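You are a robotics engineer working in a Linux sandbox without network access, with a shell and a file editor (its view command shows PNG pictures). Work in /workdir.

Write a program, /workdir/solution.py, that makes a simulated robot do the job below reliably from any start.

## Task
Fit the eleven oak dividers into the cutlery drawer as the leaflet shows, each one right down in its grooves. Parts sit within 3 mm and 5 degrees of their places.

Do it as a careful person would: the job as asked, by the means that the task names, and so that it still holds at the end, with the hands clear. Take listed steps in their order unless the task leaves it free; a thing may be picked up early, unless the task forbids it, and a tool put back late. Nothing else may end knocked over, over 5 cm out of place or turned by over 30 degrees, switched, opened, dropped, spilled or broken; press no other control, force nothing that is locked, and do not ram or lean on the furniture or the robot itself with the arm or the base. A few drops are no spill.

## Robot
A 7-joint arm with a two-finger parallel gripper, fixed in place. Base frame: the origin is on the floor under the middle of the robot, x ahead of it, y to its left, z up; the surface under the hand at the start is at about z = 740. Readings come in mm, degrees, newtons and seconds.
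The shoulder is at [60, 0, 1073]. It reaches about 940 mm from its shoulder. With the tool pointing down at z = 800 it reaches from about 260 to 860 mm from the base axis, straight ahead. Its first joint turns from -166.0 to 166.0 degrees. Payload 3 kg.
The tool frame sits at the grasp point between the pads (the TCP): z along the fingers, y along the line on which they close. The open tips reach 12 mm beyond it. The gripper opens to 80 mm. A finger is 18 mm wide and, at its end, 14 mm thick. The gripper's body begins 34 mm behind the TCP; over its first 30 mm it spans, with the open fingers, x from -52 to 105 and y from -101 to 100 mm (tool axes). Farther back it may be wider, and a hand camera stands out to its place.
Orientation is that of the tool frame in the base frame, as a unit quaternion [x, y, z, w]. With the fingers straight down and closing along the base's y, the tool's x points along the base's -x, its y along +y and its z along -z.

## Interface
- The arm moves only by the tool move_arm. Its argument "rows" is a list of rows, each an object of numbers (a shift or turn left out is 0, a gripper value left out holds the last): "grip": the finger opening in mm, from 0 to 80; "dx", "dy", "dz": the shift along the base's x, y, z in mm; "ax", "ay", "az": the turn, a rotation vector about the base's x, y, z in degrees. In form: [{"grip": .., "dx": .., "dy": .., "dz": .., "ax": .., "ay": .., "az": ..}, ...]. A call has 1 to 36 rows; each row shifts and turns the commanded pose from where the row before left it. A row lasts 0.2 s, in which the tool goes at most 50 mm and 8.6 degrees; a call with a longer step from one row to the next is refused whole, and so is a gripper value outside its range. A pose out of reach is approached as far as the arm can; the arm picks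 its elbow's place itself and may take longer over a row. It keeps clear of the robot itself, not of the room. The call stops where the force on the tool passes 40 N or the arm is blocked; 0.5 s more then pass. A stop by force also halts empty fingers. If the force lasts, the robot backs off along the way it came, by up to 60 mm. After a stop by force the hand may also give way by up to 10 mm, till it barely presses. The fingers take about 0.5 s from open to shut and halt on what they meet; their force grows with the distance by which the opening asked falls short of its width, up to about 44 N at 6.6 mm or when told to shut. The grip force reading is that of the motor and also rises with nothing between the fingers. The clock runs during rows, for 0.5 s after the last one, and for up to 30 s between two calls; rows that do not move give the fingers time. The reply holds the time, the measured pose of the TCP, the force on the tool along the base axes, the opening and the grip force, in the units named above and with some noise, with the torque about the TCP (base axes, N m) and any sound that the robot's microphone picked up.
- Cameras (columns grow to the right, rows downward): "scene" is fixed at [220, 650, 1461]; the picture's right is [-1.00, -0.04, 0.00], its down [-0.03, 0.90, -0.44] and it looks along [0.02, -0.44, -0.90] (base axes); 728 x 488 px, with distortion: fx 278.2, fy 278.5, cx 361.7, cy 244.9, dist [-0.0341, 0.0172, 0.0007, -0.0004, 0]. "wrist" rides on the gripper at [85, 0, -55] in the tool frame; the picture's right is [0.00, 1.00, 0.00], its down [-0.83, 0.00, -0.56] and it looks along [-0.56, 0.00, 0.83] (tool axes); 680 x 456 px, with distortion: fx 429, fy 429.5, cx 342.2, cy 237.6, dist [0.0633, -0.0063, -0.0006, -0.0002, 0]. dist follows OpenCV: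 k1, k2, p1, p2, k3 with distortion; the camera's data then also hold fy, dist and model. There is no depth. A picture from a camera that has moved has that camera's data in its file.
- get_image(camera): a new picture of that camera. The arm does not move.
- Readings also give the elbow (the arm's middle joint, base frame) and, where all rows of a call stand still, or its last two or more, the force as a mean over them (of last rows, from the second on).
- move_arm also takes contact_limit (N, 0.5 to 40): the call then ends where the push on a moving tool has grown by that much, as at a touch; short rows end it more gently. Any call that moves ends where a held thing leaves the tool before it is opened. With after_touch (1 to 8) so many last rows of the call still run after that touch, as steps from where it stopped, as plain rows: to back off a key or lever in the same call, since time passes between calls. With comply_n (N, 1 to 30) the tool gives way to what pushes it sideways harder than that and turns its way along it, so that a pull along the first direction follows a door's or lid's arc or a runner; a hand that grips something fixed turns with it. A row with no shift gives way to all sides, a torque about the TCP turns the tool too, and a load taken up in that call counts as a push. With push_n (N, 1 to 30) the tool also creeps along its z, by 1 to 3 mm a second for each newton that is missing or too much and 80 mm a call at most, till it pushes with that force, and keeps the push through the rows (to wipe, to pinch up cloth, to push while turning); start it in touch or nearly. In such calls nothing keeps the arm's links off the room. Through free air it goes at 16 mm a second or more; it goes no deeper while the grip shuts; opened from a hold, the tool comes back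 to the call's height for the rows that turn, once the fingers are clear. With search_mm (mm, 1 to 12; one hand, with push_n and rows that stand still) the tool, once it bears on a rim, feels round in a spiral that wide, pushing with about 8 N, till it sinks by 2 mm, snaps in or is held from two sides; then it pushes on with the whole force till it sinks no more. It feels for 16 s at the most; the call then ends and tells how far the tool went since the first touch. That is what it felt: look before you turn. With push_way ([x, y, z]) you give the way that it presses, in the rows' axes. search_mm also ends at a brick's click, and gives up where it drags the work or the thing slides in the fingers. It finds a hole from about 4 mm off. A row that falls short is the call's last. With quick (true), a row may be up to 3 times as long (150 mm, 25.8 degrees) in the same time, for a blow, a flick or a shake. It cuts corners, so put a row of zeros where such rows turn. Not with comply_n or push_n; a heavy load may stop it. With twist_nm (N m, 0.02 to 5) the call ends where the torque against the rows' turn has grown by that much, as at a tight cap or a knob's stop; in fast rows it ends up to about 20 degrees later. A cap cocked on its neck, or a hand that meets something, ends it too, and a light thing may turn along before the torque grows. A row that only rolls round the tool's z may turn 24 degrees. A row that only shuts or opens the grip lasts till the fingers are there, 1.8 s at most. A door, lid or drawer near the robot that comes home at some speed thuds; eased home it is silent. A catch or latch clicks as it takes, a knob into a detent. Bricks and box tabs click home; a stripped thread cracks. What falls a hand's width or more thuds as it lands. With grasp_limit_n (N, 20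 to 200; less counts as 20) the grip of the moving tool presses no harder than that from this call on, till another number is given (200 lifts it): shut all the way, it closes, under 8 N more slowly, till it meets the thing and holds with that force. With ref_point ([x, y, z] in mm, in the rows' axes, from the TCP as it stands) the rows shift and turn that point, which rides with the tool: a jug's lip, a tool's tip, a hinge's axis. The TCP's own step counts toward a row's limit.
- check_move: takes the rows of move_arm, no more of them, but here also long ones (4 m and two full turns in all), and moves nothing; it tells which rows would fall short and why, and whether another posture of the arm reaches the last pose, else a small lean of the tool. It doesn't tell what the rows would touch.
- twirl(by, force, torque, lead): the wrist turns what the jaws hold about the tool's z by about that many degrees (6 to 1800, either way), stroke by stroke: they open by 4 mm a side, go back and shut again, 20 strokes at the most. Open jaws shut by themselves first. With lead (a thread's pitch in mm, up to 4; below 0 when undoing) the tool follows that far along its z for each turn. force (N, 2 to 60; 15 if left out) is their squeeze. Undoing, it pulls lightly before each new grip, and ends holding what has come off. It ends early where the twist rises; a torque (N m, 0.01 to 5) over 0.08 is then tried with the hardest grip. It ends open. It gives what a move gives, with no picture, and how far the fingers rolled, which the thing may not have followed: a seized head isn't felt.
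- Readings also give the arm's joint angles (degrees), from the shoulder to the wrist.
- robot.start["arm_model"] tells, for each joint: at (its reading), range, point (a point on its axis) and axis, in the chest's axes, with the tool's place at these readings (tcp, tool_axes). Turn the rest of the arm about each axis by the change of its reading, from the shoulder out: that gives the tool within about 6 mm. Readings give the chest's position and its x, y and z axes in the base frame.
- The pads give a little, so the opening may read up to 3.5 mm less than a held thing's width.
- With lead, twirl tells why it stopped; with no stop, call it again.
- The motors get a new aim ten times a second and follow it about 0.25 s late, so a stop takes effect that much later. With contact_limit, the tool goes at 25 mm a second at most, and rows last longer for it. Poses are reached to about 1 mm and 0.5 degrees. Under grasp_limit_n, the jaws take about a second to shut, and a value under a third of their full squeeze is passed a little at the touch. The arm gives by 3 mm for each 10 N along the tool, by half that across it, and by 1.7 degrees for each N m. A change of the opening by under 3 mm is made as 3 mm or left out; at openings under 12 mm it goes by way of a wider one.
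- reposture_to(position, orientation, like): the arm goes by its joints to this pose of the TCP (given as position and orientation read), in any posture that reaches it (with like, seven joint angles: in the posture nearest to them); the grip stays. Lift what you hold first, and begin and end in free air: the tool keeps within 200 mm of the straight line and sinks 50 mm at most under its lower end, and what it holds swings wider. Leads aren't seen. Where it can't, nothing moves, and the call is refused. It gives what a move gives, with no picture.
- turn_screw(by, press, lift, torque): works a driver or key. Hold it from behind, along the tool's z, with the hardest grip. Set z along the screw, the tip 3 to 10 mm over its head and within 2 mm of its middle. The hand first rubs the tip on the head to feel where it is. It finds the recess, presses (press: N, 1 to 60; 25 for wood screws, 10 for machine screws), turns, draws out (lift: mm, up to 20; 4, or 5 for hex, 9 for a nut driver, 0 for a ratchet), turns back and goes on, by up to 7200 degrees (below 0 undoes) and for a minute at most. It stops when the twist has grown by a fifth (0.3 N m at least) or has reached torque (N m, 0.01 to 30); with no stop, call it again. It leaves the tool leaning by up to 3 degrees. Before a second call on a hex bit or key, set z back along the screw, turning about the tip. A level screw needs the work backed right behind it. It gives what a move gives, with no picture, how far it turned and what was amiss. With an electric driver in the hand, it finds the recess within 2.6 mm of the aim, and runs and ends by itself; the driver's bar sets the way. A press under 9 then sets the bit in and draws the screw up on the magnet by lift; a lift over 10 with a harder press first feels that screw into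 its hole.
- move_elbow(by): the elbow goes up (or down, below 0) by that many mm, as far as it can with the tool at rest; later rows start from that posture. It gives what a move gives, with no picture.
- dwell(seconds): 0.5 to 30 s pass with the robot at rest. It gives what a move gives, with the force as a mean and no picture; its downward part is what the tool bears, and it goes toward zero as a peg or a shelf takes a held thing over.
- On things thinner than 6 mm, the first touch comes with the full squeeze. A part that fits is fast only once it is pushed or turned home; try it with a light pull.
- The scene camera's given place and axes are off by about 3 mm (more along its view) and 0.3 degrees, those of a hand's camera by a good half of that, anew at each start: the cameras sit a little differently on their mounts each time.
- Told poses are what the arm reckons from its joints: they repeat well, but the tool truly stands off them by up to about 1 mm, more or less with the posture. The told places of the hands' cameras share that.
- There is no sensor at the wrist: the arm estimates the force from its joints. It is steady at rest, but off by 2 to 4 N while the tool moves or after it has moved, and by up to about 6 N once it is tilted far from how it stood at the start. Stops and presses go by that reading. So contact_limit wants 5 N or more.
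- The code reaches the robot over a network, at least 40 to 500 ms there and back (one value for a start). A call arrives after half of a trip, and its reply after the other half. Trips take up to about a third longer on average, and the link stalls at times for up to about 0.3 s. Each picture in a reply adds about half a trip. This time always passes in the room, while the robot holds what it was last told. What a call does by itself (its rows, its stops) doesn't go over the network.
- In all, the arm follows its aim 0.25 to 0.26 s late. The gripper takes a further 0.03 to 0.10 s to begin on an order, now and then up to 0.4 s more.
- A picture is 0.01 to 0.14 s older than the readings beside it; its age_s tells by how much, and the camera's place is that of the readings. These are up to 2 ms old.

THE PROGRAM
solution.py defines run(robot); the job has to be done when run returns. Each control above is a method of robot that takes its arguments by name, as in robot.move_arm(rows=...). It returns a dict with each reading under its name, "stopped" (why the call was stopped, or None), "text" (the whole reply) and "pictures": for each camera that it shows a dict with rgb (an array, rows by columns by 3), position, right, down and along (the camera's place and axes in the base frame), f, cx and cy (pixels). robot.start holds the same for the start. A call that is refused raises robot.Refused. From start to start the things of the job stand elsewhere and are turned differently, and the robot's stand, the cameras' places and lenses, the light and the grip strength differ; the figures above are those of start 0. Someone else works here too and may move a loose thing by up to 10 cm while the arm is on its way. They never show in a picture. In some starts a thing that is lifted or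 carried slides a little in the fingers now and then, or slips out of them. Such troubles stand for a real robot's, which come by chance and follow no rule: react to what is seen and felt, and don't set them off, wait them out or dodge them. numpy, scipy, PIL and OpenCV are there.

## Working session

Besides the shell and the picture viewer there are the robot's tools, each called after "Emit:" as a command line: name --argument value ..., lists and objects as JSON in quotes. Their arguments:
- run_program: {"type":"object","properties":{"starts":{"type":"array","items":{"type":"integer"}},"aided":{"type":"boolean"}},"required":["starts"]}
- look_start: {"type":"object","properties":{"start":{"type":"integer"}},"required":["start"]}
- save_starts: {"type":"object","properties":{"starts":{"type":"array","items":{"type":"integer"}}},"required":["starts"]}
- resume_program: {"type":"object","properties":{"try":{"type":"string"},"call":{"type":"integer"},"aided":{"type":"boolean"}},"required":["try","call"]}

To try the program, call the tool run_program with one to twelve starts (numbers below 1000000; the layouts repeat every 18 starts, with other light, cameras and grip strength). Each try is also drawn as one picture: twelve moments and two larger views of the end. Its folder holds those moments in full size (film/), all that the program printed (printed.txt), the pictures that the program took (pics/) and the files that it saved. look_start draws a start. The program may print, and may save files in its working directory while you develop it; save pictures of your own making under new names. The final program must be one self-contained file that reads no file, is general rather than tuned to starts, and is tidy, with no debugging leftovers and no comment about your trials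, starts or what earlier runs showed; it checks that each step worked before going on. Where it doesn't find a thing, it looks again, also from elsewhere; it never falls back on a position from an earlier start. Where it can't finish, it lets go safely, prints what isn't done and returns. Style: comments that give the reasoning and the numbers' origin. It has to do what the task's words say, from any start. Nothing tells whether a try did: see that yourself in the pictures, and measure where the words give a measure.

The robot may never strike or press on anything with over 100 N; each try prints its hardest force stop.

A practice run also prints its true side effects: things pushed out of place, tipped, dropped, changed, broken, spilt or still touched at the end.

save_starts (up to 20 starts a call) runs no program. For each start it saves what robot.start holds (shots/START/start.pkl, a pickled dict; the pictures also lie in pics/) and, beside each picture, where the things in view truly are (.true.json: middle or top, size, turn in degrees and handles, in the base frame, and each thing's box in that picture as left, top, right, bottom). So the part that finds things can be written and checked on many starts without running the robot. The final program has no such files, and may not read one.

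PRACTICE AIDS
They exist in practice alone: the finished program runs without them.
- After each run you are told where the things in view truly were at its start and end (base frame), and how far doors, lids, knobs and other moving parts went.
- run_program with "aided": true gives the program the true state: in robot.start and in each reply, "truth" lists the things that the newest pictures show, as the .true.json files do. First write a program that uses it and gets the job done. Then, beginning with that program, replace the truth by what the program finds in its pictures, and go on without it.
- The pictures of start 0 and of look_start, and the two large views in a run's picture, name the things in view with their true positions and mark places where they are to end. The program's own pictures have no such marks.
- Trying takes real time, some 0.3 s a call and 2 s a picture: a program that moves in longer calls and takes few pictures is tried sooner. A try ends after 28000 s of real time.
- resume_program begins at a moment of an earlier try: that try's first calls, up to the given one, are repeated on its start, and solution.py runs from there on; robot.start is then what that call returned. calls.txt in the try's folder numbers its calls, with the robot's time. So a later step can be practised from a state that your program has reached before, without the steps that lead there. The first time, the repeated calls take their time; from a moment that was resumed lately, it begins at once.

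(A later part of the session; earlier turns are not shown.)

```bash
            fits.sort(key=lambda fit: -fit.hits.sum())
            LOG(' find', thing.name, [(parts_of(f.pose)[[0, 1, 5]], f.hits.sum(), round(f.support, 2)) for f in fits])  # DBG
            for fit in fits[:4]:
                if self.arm.reaches(self.viewpoint(thing, fit.pose)) and self.confirm(thing, fit.pose):
                    return
            self.overview = []
        raise Trouble(f'the {thing.name} was not found')

    def follow(self, thing, picture):
        """Refines a thing's pose in a picture. False if it is no longer where it was."""
        fit = fit_flat(picture, thing.shape(), raised(thing.pose, self.table + thing.height))
        LOG(' follow', thing.name, fit.x, 'err', fit.error, 'sup', fit.support, fit.support_along(0), fit.support_along(1))  # DBG
        if self.sound(fit):
            thing.pose = fit.pose
        return self.sound(fit)

    def look_round(self, point, heading):
        """Pictures of a point from the right, from steeply above, from the left and from in front."""
        pictures = []
        for turn, distance, pitch in ((55, 335, 0), (0, 360, -22), (-55, 335, 0), (0, 320, 11)):
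            tools = [self.arm.viewpoint(point, heading + turn, distance, p) for p in range(pitch, 23, 11)]
            self.travel(next((tool for tool in tools if self.arm.reaches(tool)), tools[-1]))
            pictures.append(self.look())
        return pictures

    def calibrate(self):
        """Finds how the camera truly sits, from pictures of the drawer from four sides."""
        for _ in range(3):
            self.find(self.drawer)
            guess = self.drawer.pose
            pictures = [self.drawer.picture] + self.look_round(guess[:3, 3], self.outward(guess, 1))

            def parts(x):
                return pose(*x[:6]), guess @ pose(*x[6:9], yaw=x[9])

            def poses(x):
                correction, drawer = parts(x)
                return [inv(picture.told @ correction) @ drawer for picture in pictures]

            fit = Fit([(picture, DRAWER) for picture in pictures], poses,
                      (3, 3, 3, 0.4, 0.4, 0.4, 10, 10, 2, 2), (9, 7, 5, 4, 3, 2, 2))
            self.arm.correction, self.drawer.pose = parts(fit.x)
            for picture in pictures:
                picture.camera = picture.told @ self.arm.correction
            singles = [fit_flat(picture, DRAWER, self.drawer.pose) for picture in pictures]
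            LOG('calib', fit.x, fit.error, fit.support, [(s.x, round(s.support, 2)) for s in singles])  # DBG
            # The pictures only agree if nobody has moved the drawer in between.
            if all(self.sound(single) and np.abs(single.x).max() < 1 for single in singles):
                self.table = self.drawer.pose[2, 3] - RIM
                rim = [(x, y, 0) for x in range(-200, 200, 10) for y in (-116, 116)]
                uv = pictures[0].project(carry(self.drawer.pose, rim))
                self.oak = np.median(oakness(sample(pictures[0].rgb, uv[pictures[0].sees(uv)]))) + 0.2
                return
            self.arm.correction = np.eye(4)
        raise Trouble('the pictures of the drawer do not agree')

    # ------------------------------------------------------------ keeping clear

    def robot_side(self):
        """On which side of the drawer the robot stands, as the sign of the drawer's y."""
        return np.sign(carry(inv(self.drawer.pose), self.arm.shoulder)[1])

    def gauge(self, things):
        """A function that tells the least distance of points from these things and from the table."""
        solids = [(inv(thing.pose), np.concatenate([thing.shape().boxes, thing.extra])) for thing in things]

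        def clearance(points):
            least = points[:, 2].min() - self.table
            for into, boxes in solids:
                inner = carry(into, points)
                near = distances(inner, np.array([(boxes[:, 0].min(0), boxes[:, 1].max(0))])) < 30
                least = min(least, distances(inner[near], boxes).min(initial=30))
            return least

        return clearance

    def off_leaflet(self, points):
        """Whether points keep out of the space behind the drawer in which the leaflet stands.

        Its foot is 2 cm or more behind the drawer. It is 265 mm high and leans back by 1 in 2.
        """
        x, y, z = carry(inv(self.drawer.pose), points).T
        return not ((np.abs(x) < 270) & (z + RIM < 275) & (-self.robot_side() * y > 141 + (z + RIM) / 2)).any()

    def travel(self, target):
        """Swings over to a pose, with hand and board 3 cm above the front panel and what is on it."""
        points = hand_points(self.arm.width)
        if self.kind:
            points = np.concatenate([points, carry(self.held, BOARDS[self.kind].points[::5])])
        highest = self.table + RIM + FRONT[1][2] + HEIGHT * (self.loose is not None and not self.kind)
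        for height in np.arange(CRUISE, CRUISE + 300, 10):
            swept = np.concatenate([carry(T, points) for T in self.arm.route(target, height)])
            if swept[:, 2].min() > highest + 30 and (self.loose is None or self.off_leaflet(swept)):
                break
        self.arm.travel(target, height)

    # ------------------------------------------------------------ taking a board from its stand

    def grasp(self, kind, board):
        """The tool's pose for a board in a stand, leant back only as far as the reach demands."""
        board = pose(*board[:3, 3], yaw=self.outward(board, 0))
        tools = [board @ working_grip(kind, pitch) for pitch in range(0, 21, 5)]
        return next((tool for tool in tools if self.arm.reaches(tool)), tools[-1])

    def seize(self, tool, width):
        """Goes the last 4 cm along the fingers and shuts them. True if they hold that width."""
        arm, opening = self.arm, self.arm.width
        if arm.move(tool @ pose(z=-40), tool @ pose(z=-24), step=25):
            if not arm.move(tool, step=4, contact_limit=10):
                arm.move(arm.tool @ pose(z=-1))
            if gap(arm.tool, tool)[0] < 4:
                arm.grip(0)
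                # The pads give, so the opening reads about 0.5 mm under the width.
                if abs(arm.width + 0.5 - width) < 0.9 + 0.03 * width:
                    return True
                arm.grip(opening)
        arm.move(arm.aim @ pose(z=-30), step=8)
        return False

    def take_hold(self, stand, place):
        """Looks at a board in its stand and grips it. False if that did not work out."""
        arm, kind = self.arm, place.kind
        board = stand.pose @ place.pose
        # Aimed 30 mm short of the middle, the picture takes in both ends.
        self.travel(arm.aimed(raised(self.grasp(kind, board), CRUISE),
                              carry(pose(*board[:3, 3], yaw=self.outward(board, 0)), (-30, 0, 0))))
        if abs(arm.width - OPENING) > 1:
            arm.grip(OPENING)
        picture = self.look()
        if not self.follow(stand, picture):
            self.find(stand)
            return False
        fit = fit_flat(picture, TOPS[kind], stand.pose @ place.pose)
        LOG(' board', kind, fit.x, fit.error, fit.support_along(0), fit.support_along(1))  # DBG
        if fit.support < 0.4 or not self.seize(self.grasp(kind, fit.pose), SIZES[kind][1]):
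            return False
        # The pads bring the board into their middle plane.
        x, _, z, _, pitch, _ = parts_of(inv(fit.pose) @ arm.tool @ DOWN)
        turned = 180 * (abs(yaw_of(inv(fit.pose) @ arm.tool @ DOWN)) > 90)
        self.held = inv(pose(x, 0, z, pitch=pitch, yaw=turned) @ DOWN)
        LOG(' prior', parts_of(inv(fit.pose) @ arm.tool @ DOWN))  # DBG
        return True

    def make_room(self, stand, place):
        """Slides a stand away from the drawer where the hand would meet the drawer's front."""
        away = stand.pose[:3, 1] * -np.sign((inv(stand.pose) @ self.drawer.pose)[1, 3])
        clearance = self.gauge([self.drawer])

        def shortfall(board):
            hand = carry(self.grasp(board.kind, stand.pose @ board.pose), hand_points(OPENING))
            return next(s for s in range(200) if clearance(hand + away * s) > 4)

        needed = shortfall(place)
        if not needed:
            return True
        LOG(' room', needed)  # DBG
        handles = [board for board in stand.boards if not shortfall(board)]
        if not handles:
            raise Trouble(f'the {stand.name} is too close to the drawer')
        if self.take_hold(stand, min(handles, key=lambda board: abs(board.pose[1, 3]))):
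            shift = pose(*away * (needed + 3))
            self.arm.load = 0.0
            self.arm.move(shift @ self.arm.aim, step=4, contact_limit=15)
            self.arm.grip(OPENING)
            stand.pose = shift @ stand.pose
        return False

    def pick(self, kind):
        """Grips a board of this kind in its stand; one that is not found there counts as loose."""
        stand = next(stand for stand in self.stands if any(b.kind == kind for b in stand.boards))
        for _ in range(5):
            # The nearest to the drawer first, while others are left by which to slide the stand.
            place = min((board for board in stand.boards if board.kind == kind),
                        key=lambda board: gap(stand.pose @ board.pose, self.drawer.pose)[0])
            if self.make_room(stand, place) and self.take_hold(stand, place):
                self.kind = kind
                break
        else:
            self.loose = stand.pose @ place.pose
        stand.boards = [board for board in stand.boards if board is not place]

    # ------------------------------------------------------------ taking a loose board

    def seek(self, kind):
        """The pose of the loose board: it is sought where it last was, then all along the table."""
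        things = [self.drawer] + self.stands
        last = carry(inv(self.drawer.pose), self.loose[:3, 3])[0]
        for x, turn in ((last, 0), (last / 2, 20), (-280, 0), (0, -20), (280, 0)):
            spot = self.drawer.pose @ pose(np.clip(x, -280, 280))
            pictures = self.look_round(spot[:3, 3], self.arm.azimuth(spot) + turn)
            # The falling board may have pushed things a little.
            for thing in things:
                if thing.boards or thing is self.drawer:
                    self.follow(thing, pictures[1])
            known = [(thing.shape(BOARDS), thing.pose) for thing in things if thing.boards or thing is self.drawer]
            fits = locate(pictures, kind, known, self.oak - 0.05, [self.loose])
            LOG(' seek', x, [(parts_of(inv(self.drawer.pose) @ f.pose), f.hits.sum(), f.support, f.depth) for f in fits[:3]])  # DBG
            if fits and fits[0].support > 0.5 and fits[0].hits.sum() > 2 * SIZES[kind][0]:
                return fits[0].pose
        raise Trouble(f'the {kind} that was lost could not be found')

    def grips(self, kind, board):
        """Grips from above on a board at this pose, the handiest first."""
        length, thickness = SIZES[kind]
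        options = []

        def add(cost, on_board, width, fit):
            # The pads turn the board into their middle plane, so the hand may come a little askew.
            for roll in (0, -6, 6) if width == HEIGHT else (0, -14, 14):
                tool = board @ on_board @ pose(roll=roll)
                if tilt_of(tool) < 42:
                    options.append((cost + abs(roll) + tilt_of(tool) / 4, Grip(tool, inv(on_board), width, fit)))

        for flip, turn, pitch in itertools.product(ways_up(kind), (0, 180), range(0, 21, 5)):
            add(pitch / 2 - 100, flip @ pose(yaw=turn) @ working_grip(kind, pitch), thickness, True)
        for quarter in range(4):
            side = pose(z=-HEIGHT / 2, roll=90 * quarter)
            # By its width, the tips pass the board's far face or, where it lies flat, stop short of it.
            width, heights = ((thickness, (21, 26)), (HEIGHT, (0, 13 - thickness / 2, 16 - thickness / 2)))[quarter % 2]
            for height, turn, pitch, x in itertools.product(
                    heights, (0, 180), (0, -12, 12, -25, 25, -40, 40, -55, 55), span(length / 2 - 20, (length - 40) / 12)):
                cost = 2 * (height - heights[0]) + abs(pitch) / 4 + abs(abs(x) - 60) / 10
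                add(cost, side @ pose(x, 0, height, pitch=pitch, yaw=turn) @ DOWN, width, False)
        return [grip for _, grip in sorted(options, key=lambda option: option[0])]

    def rests(self, kind, standing):
        """Poses on the front panel's top, on which a board can be put down to be gripped anew.

        The hand that stands a board up lies on its side with one finger under it, so that end
        of the board juts out beyond the panel, toward the robot.
        """
        (back, _, _), (face, end, top) = FRONT
        turns = ways_up(kind) if standing else [pose(roll=roll) @ pose(z=HEIGHT / 2) for roll in (90, -90)]
        height = HEIGHT if standing else SIZES[kind][1] / 2
        return [self.drawer.pose @ pose((back + face) / 2, self.robot_side() * (end - inset), top + height, yaw=yaw) @ turn
                for inset in (100, 45, 30, 18) for yaw in (90, -90) for turn in turns]

    def plan(self, kind, board):
        """A grip on the loose board, and where to put it down unless that grip will do for fitting."""
        arm, clearance = self.arm, self.gauge([self.drawer] + self.stands)
        toward_robot = self.drawer.pose[:3, 1] * self.robot_side()
        grips = [grip for grip in self.grips(kind, board) if arm.reaches(grip.tool)]
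        hands = {width: hand_points(width + 9) for width in (SIZES[kind][1], HEIGHT)}

        def free(tool, width, margin):
            hand = carry(tool, hands[width])
            return clearance(hand) > margin and self.off_leaflet(hand)

        @functools.cache
        def room(i):
            """How far a grip keeps off other things, and its palm and camera off the board."""
            grip = grips[i]
            hand = carry(grip.tool, hands[grip.width])
            behind = hand[hands[grip.width][:, 2] < -30]
            own = distances(carry(inv(board), behind), BOARDS[kind].boxes).min() - 2
            return min(clearance(hand), own) if self.off_leaflet(hand) else -1

        def handy(tool, width):
            upright = tilt_of(tool) < 58 and abs(tool[2, 1]) < 0.1 and arm.reaches(tool)
            sideways = abs(tool[2, 1]) > 0.99 and tool[:3, 0] @ toward_robot > 0.88
            return (upright or sideways) and free(tool, width, 4)

        # What cannot be stood up at once is first laid flat where the hand is free to choose.
        for standing, margin in ((True, 2.5), (True, 0.6), (False, 2.5), (False, 0.6)):
            rests = self.rests(kind, standing)
            for i, grip in enumerate(grips):
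                if room(i) > margin:
                    if grip.fit:
                        return grip, None
                    for rest in rests:
                        if handy(rest @ inv(grip.held), grip.width):
                            return grip, rest
        raise Trouble(f'the {kind} lies where the hand cannot get at it')

    def put_down(self, rest, opening):
        arm, tool = self.arm, rest @ inv(self.held)
        self.travel(pose(z=60) @ tool)
        arm.move(pose(z=8) @ tool, step=10)
        arm.move(pose(z=-1.5) @ tool, step=1.5, contact_limit=8)
        arm.grip(opening)
        self.loose, self.kind = arm.tool @ self.held, None
        arm.move(arm.aim @ pose(z=-45), step=6)

    def retrieve(self, place):
        """One step toward having the loose board in a working grip. True if it is in its place."""
        arm, kind = self.arm, place.kind
        self.loose = board = self.seek(kind)
        off = carry(inv(self.drawer.pose @ place.pose) @ board, corners((-100, 0, -HEIGHT), (100, 0, 0)))
        if np.abs(off[:, 1]).max() < 2.5 and off[:, 2].max() < 12 and self.press_home(place):
            return True
        grip, rest = self.plan(kind, board)
        LOG(' plan', grip.width, grip.fit, parts_of(inv(grip.held) @ DOWN), 'tilt', tilt_of(grip.tool), 'rest', rest is not None and (parts_of(inv(self.drawer.pose) @ rest), tilt_of(rest @ inv(grip.held))))  # DBG
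        self.travel(grip.tool @ pose(z=-70))
        arm.grip(grip.width + 9)
        if self.seize(grip.tool, grip.width):
            self.kind, self.held = kind, grip.held
            self.lift()
            if rest is None:
                self.loose = None
            else:
                self.put_down(rest, grip.width + 9)
        return False

    # ------------------------------------------------------------ fitting a board

    def lift(self):
        """Draws the board up slowly, as it may still stick between things."""
        self.arm.move(pose(z=25) @ self.arm.aim, step=5)

    def way_round(self, place):
        """The place's pose in the drawer, turned end for end where that suits the hand better."""
        clearance = self.gauge([self.drawer])

        def cost(T):
            tool = self.drawer.pose @ T @ inv(self.held)
            cramped = clearance(carry(pose(z=20) @ tool, hand_points(OPENING))) < 1
            return not self.arm.reaches(tool), cramped, abs(self.arm.wrist_for(tool) + 45)

        turns = (0,) if place.kind == 'end liner' else (0, 180)
        return min((place.pose @ pose(yaw=turn) for turn in turns), key=cost)

    def hover(self, place):
        """Measures the drawer and the held board anew. Gives the grooves, or None if that fails."""
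        arm, kind = self.arm, place.kind
        for aside in (0, 18, -18, 0):
            seat = self.way_round(place)
            x, y = seat[:2, 3]

            def over(x):
                """The tool's pose with the board over that x of the drawer, and the way it looks."""
                board = self.drawer.pose @ pose(x - seat[0, 3]) @ seat @ pose(y=aside)
                tool = raised(board @ inv(self.held), CRUISE)
                return tool, pose(*board[:3, 3], yaw=heading_of(tool))

            tool, middle = over(np.clip(x, -140, 140))
            self.travel(arm.aimed(tool, carry(middle, (-30, 0, 0))))
            if not self.follow(self.drawer, self.look()):
                self.find(self.drawer)
                continue
            # Then with the pale floor behind all of the board's end, from 30 mm inside the nearer wall.
            tool, middle = over(np.clip(x, -140, 140) if kind in CROSSWISE else FRONT_BAY)
            lower_edge = carry(tool @ self.held, (np.sign(self.held[0, 0]) * SIZES[kind][0] / 2, 0, -HEIGHT))
            self.travel(arm.aimed(tool, carry(middle, (-77, 0, -HEIGHT)), lower_edge))
            fit = fit_held(arm.look(), kind, self.held)
            g = grip_on(self.held)  # DBG
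            LOG('  held', parts_of(inv(self.held @ g) @ fit.pose @ g), 'sup', fit.support_along(0), fit.support_along(1), fit.support_along(2))  # DBG
            if fit.support_along(0)[0] > 0.7 and fit.support > 0.75:
                self.held, self.crease = fit.pose, fit.crease
                return Grooves(kind, self.drawer.pose, seat, self.held, arm.shoulder)
        return None

    def where(self, grooves, label):  # DBG
        g, arm = grooves, self.arm  # DBG
        length, thickness = SIZES[self.kind]  # DBG
        B = inv(g.mouth) @ arm.tool @ self.held  # DBG
        p = carry(B, [(e * length / 2, g.side * thickness / 2, -HEIGHT) for e in (g.end, -g.end)])  # DBG
        LOG('   at', label, 'along', g.end * p[0, 0] - length / 2, 'across', g.side * p[:, 1] - thickness / 2 + p[:, 2] * np.tan(np.radians(g.side * parts_of(B)[3])), 'depth', -p[:, 2], 'F', arm.force @ g.mouth[:3, :3] * [g.end, g.side, 1], 'M', np.array(arm.reply['moment']) @ g.mouth[:3, :3])  # DBG

    def steer(self, grooves, *stages, **options):
        return self.arm.move(*(grooves.board(*stage) @ inv(self.held) for stage in stages), **options)

    def depths(self, grooves):
        """How deep the two ends are in the grooves. An end that is caught pivots the board."""
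        picture = self.arm.look()
        crease = crease_row(picture, self.kind, self.held)
        LOG('   crease', crease - self.crease)  # DBG
        # The light moves the crease by up to 4 rows, which is one degree.
        if abs(crease - self.crease) > 4:
            self.held, self.crease = pivoted(picture, self.kind, self.held, crease - self.crease), crease
        LOG('   depths', grooves.depths(self.arm.tool @ self.held))  # DBG
        return grooves.depths(self.arm.tool @ self.held)

    def enter(self, grooves):
        """Feels the board 14 mm into its grooves. True if both ends have gone in.

        Leant over, the board shows the grooves only a corner, which finds them from 2 mm off.
        Each stage starts to one side of the aim and goes past it, so that a wall stops the board
        whatever the arm's error; the arm and the pads give way by the rest.
        """
        # At this depth the leant board takes up all but 2.4 mm of the groove's width.
        dip = (SIZES[self.kind][1] - 1.6) * np.tan(np.radians(LEAN)) + 0.5
        self.travel(raised(grooves.board(-1.3, -1.3, -25, 6, 5.5) @ inv(self.held), self.arm.aim[2, 3]))
        if not self.steer(grooves, (-1.3, -1.3, -25, 6, 5.5), (-1.3, -1.3, -4, LEAN, 5.5), step=20, turn=4):
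            return False
        self.where(grooves, 'above')  # DBG
        stages = [(-1.3, -1.3, dip, LEAN, 5.5),      # the leading corner dips into its groove
                  (1.6, -1.3, dip, LEAN, 5.5),       # and goes along to the groove's bottom,
                  (1.6, -1.3, dip, LEAN, -3),        # which lets the other end down into its own
                  (1.0, 2.2, dip, LEAN, -3),         # both ends go across to the grooves' sides
                  (0.6, 2.0, 5.5, 0, -2),            # and about those the board is stood up
                  (0.3, 0.5, 14, 0)]
        for stage in stages:
            went = self.steer(grooves, stage, step=1.5, turn=2.5, contact_limit=20)
            self.where(grooves, stages.index(stage))  # DBG
            if not went:
                return False
        return self.depths(grooves).min() > 4

    def lower(self, grooves):
        """Takes the board down until the fingertips are at the grooves' mouth. True if it followed."""
        # At the front, the finger widens 16 mm above its tip and only so far fits beside the panel.
        stop = self.drawer.pose[2, 3] + FRONT[1][2] - 16 if grooves.at_front else grooves.mouth[2, 3] + 2
        tips = carry(grooves.board(0, 0, 0) @ inv(self.held), corners((-9, 0, TIP), (9, 0, TIP)))
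        deepest = tips[:, 2].min() - stop
        if grooves.at_front:
            self.steer(grooves, (0.3, 0.5, deepest, 2), step=3, contact_limit=12)
            self.where(grooves, 'down')  # DBG
            return True
        # Halfway down, a two-slot divider's slots have to pass the bottoms of the three-slot ones.
        for depth, step in ((HEIGHT / 2 - 4, 3), (deepest, 1.5)):
            for _ in range(3):
                went = self.steer(grooves, (0.3, 0.5, depth), step=step, contact_limit=9)
                self.where(grooves, 'down')  # DBG
                if went:
                    break
                reached = grooves.depths(self.arm.tool @ self.held).mean() + 1.2
                ring = [(0.3 + 1.8 * np.cos(a), 0.3 + 1.8 * np.sin(a), reached)
                        for a in np.radians(np.arange(45, 406, 90))]
                self.steer(grooves, *ring, (0.5, 0.4, reached), step=1.2, contact_limit=20)
                self.where(grooves, 'wiggled')  # DBG
        return self.depths(grooves).min() > 18

    def press(self, place, along):
        """Presses on a board with the shut fingers. Gives how far its top stands proud there."""
        arm = self.arm
        spot = self.drawer.pose @ place.pose @ pose(along)
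        turn = min((0, 180), key=lambda turn: abs(wrap(yaw_of(spot) + turn - heading_of(arm.aim))))
        if place.kind == 'end liner':
            # Leant inward, the fingers miss the drawer's end, which is 6 mm higher.
            spot = spot @ pose(y=8, roll=-10)
        tool = spot @ pose(z=TIP, yaw=turn) @ DOWN
        above = pose(z=62) @ tool
        if gap(arm.aim, above)[1] > 45 or not arm.reaches(tool):
            self.travel(above)
        arm.move(raised(arm.aim, above[2, 3]), step=10)
        if arm.width > 1:
            arm.grip(0)
        arm.move(above, step=15)
        touched = not arm.move(pose(z=5) @ tool, step=5, contact_limit=12)
        touched = touched or not arm.move(pose(z=-7) @ tool, step=1, contact_limit=10)
        proud = arm.tool[2, 3] - tool[2, 3]
        LOG(' press', along, proud, touched, arm.force)  # DBG
        arm.move(raised(arm.aim, max(above[2, 3], arm.aim[2, 3] + 20)), step=12)
        return proud if touched else np.inf

    def press_home(self, place):
        """Presses a board right down. True if the fingers then feel its top at the height due."""
        middle = 28 * (place.kind == 'three-slot divider')       # beside the middle slot
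        proud = self.press(place, middle)
        if 2 < proud < 24:
            # A board that is cocked in its grooves comes free when its higher end is pressed.
            for end in (1, -1):
                self.press(place, end * (SIZES[place.kind][0] / 2 - 32))
            proud = self.press(place, middle)
        return -4 < proud <= 2

    def insert(self, place):
        """One try at fitting the held board. True if it is right down; else it is held or loose."""
        arm = self.arm
        grooves = self.hover(place)
        if grooves is None:
            # It has shifted too far in the fingers to be measured: it is gripped anew.
            rest = min(self.rests(place.kind, True)[:2 * len(ways_up(place.kind))],
                       key=lambda rest: gap(rest @ inv(self.held), arm.aim)[1])
            self.put_down(rest, OPENING)
            return False
        if not (self.enter(grooves) and self.lower(grooves)):
            LOG(' RETRY')  # DBG
            arm.move(raised(arm.aim, self.drawer.pose[2, 3] + 75), step=6)
            return False
        arm.grip(15 if grooves.at_front else OPENING)
        self.loose, self.kind = self.drawer.pose @ place.pose, None
        arm.move(pose(z=25) @ arm.aim, step=8)
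        return self.press_home(place)

    def fit(self, place):
        """Brings one board from its stand into its place, whatever happens to it on the way."""
        self.pick(place.kind)
        first = True
        for _ in range(14):
            try:
                if self.kind and first:
                    first = False
                    self.lift()
                if self.insert(place) if self.kind else self.retrieve(place):
                    self.loose = None
                    self.drawer.boards.append(place)
                    return
            except Slipped:
                LOG(' SLIPPED', parts_of(inv(self.drawer.pose) @ self.arm.tool @ self.held))  # DBG
                self.loose, self.kind = self.arm.tool @ self.held, None
                self.arm.grip(OPENING)
        raise Trouble(f'a {place.kind} would not go into its grooves')

    def run(self):
        self.calibrate()
        for stand in self.stands:
            self.find(stand)
        for place in PLACES:
            LOG('==', place.kind)  # DBG
            self.fit(place)
        self.travel(self.viewpoint(self.drawer, self.drawer.pose))
        self.look()


def run(robot):
    job = Job(robot)
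    try:
        job.run()
    except Trouble as trouble:
        print('Not done:', trouble)
E
python - <<'E'
s=open('/workdir/src/b_arm.py').read()
a=s.index('    def aimed('); b=s.index('    def viewpoint(')
s=s[:a]+'''    def aimed(self, tool, point, past=None):
        """The pose shifted level so that the camera sees a point straight ahead, or behind `past`."""
        camera = tool @ MOUNT
        way = camera[:3, 2] if past is None else past - camera[:3, 3]
        seen = camera[:3, 3] + way * (point[2] - camera[2, 3]) / way[2]
        return pose(*(point - seen)) @ tool

'''+s[b:]
open('/workdir/src/b_arm.py','w').write(s)
s=open('/workdir/src/a_vision.py').read()
s=s.replace("import itertools\n","import functools\nimport itertools\n")
open('/workdir/src/a_vision.py','w').write(s)
s=open('/workdir/src/c_job.py').read()
s=s.replace("        picture.whole = picture.blind.copy()\n","")
open('/workdir/src/c_job.py','w').write(s)
E
sed -i 's/correction=arm.correction, oak/loose=job.loose, correction=arm.correction, oak/' src/z_dev.py; python build.py; python -m pyflakes solution.py 2>&1 | head
```

```text
python3.13: No module named pyflakes
```

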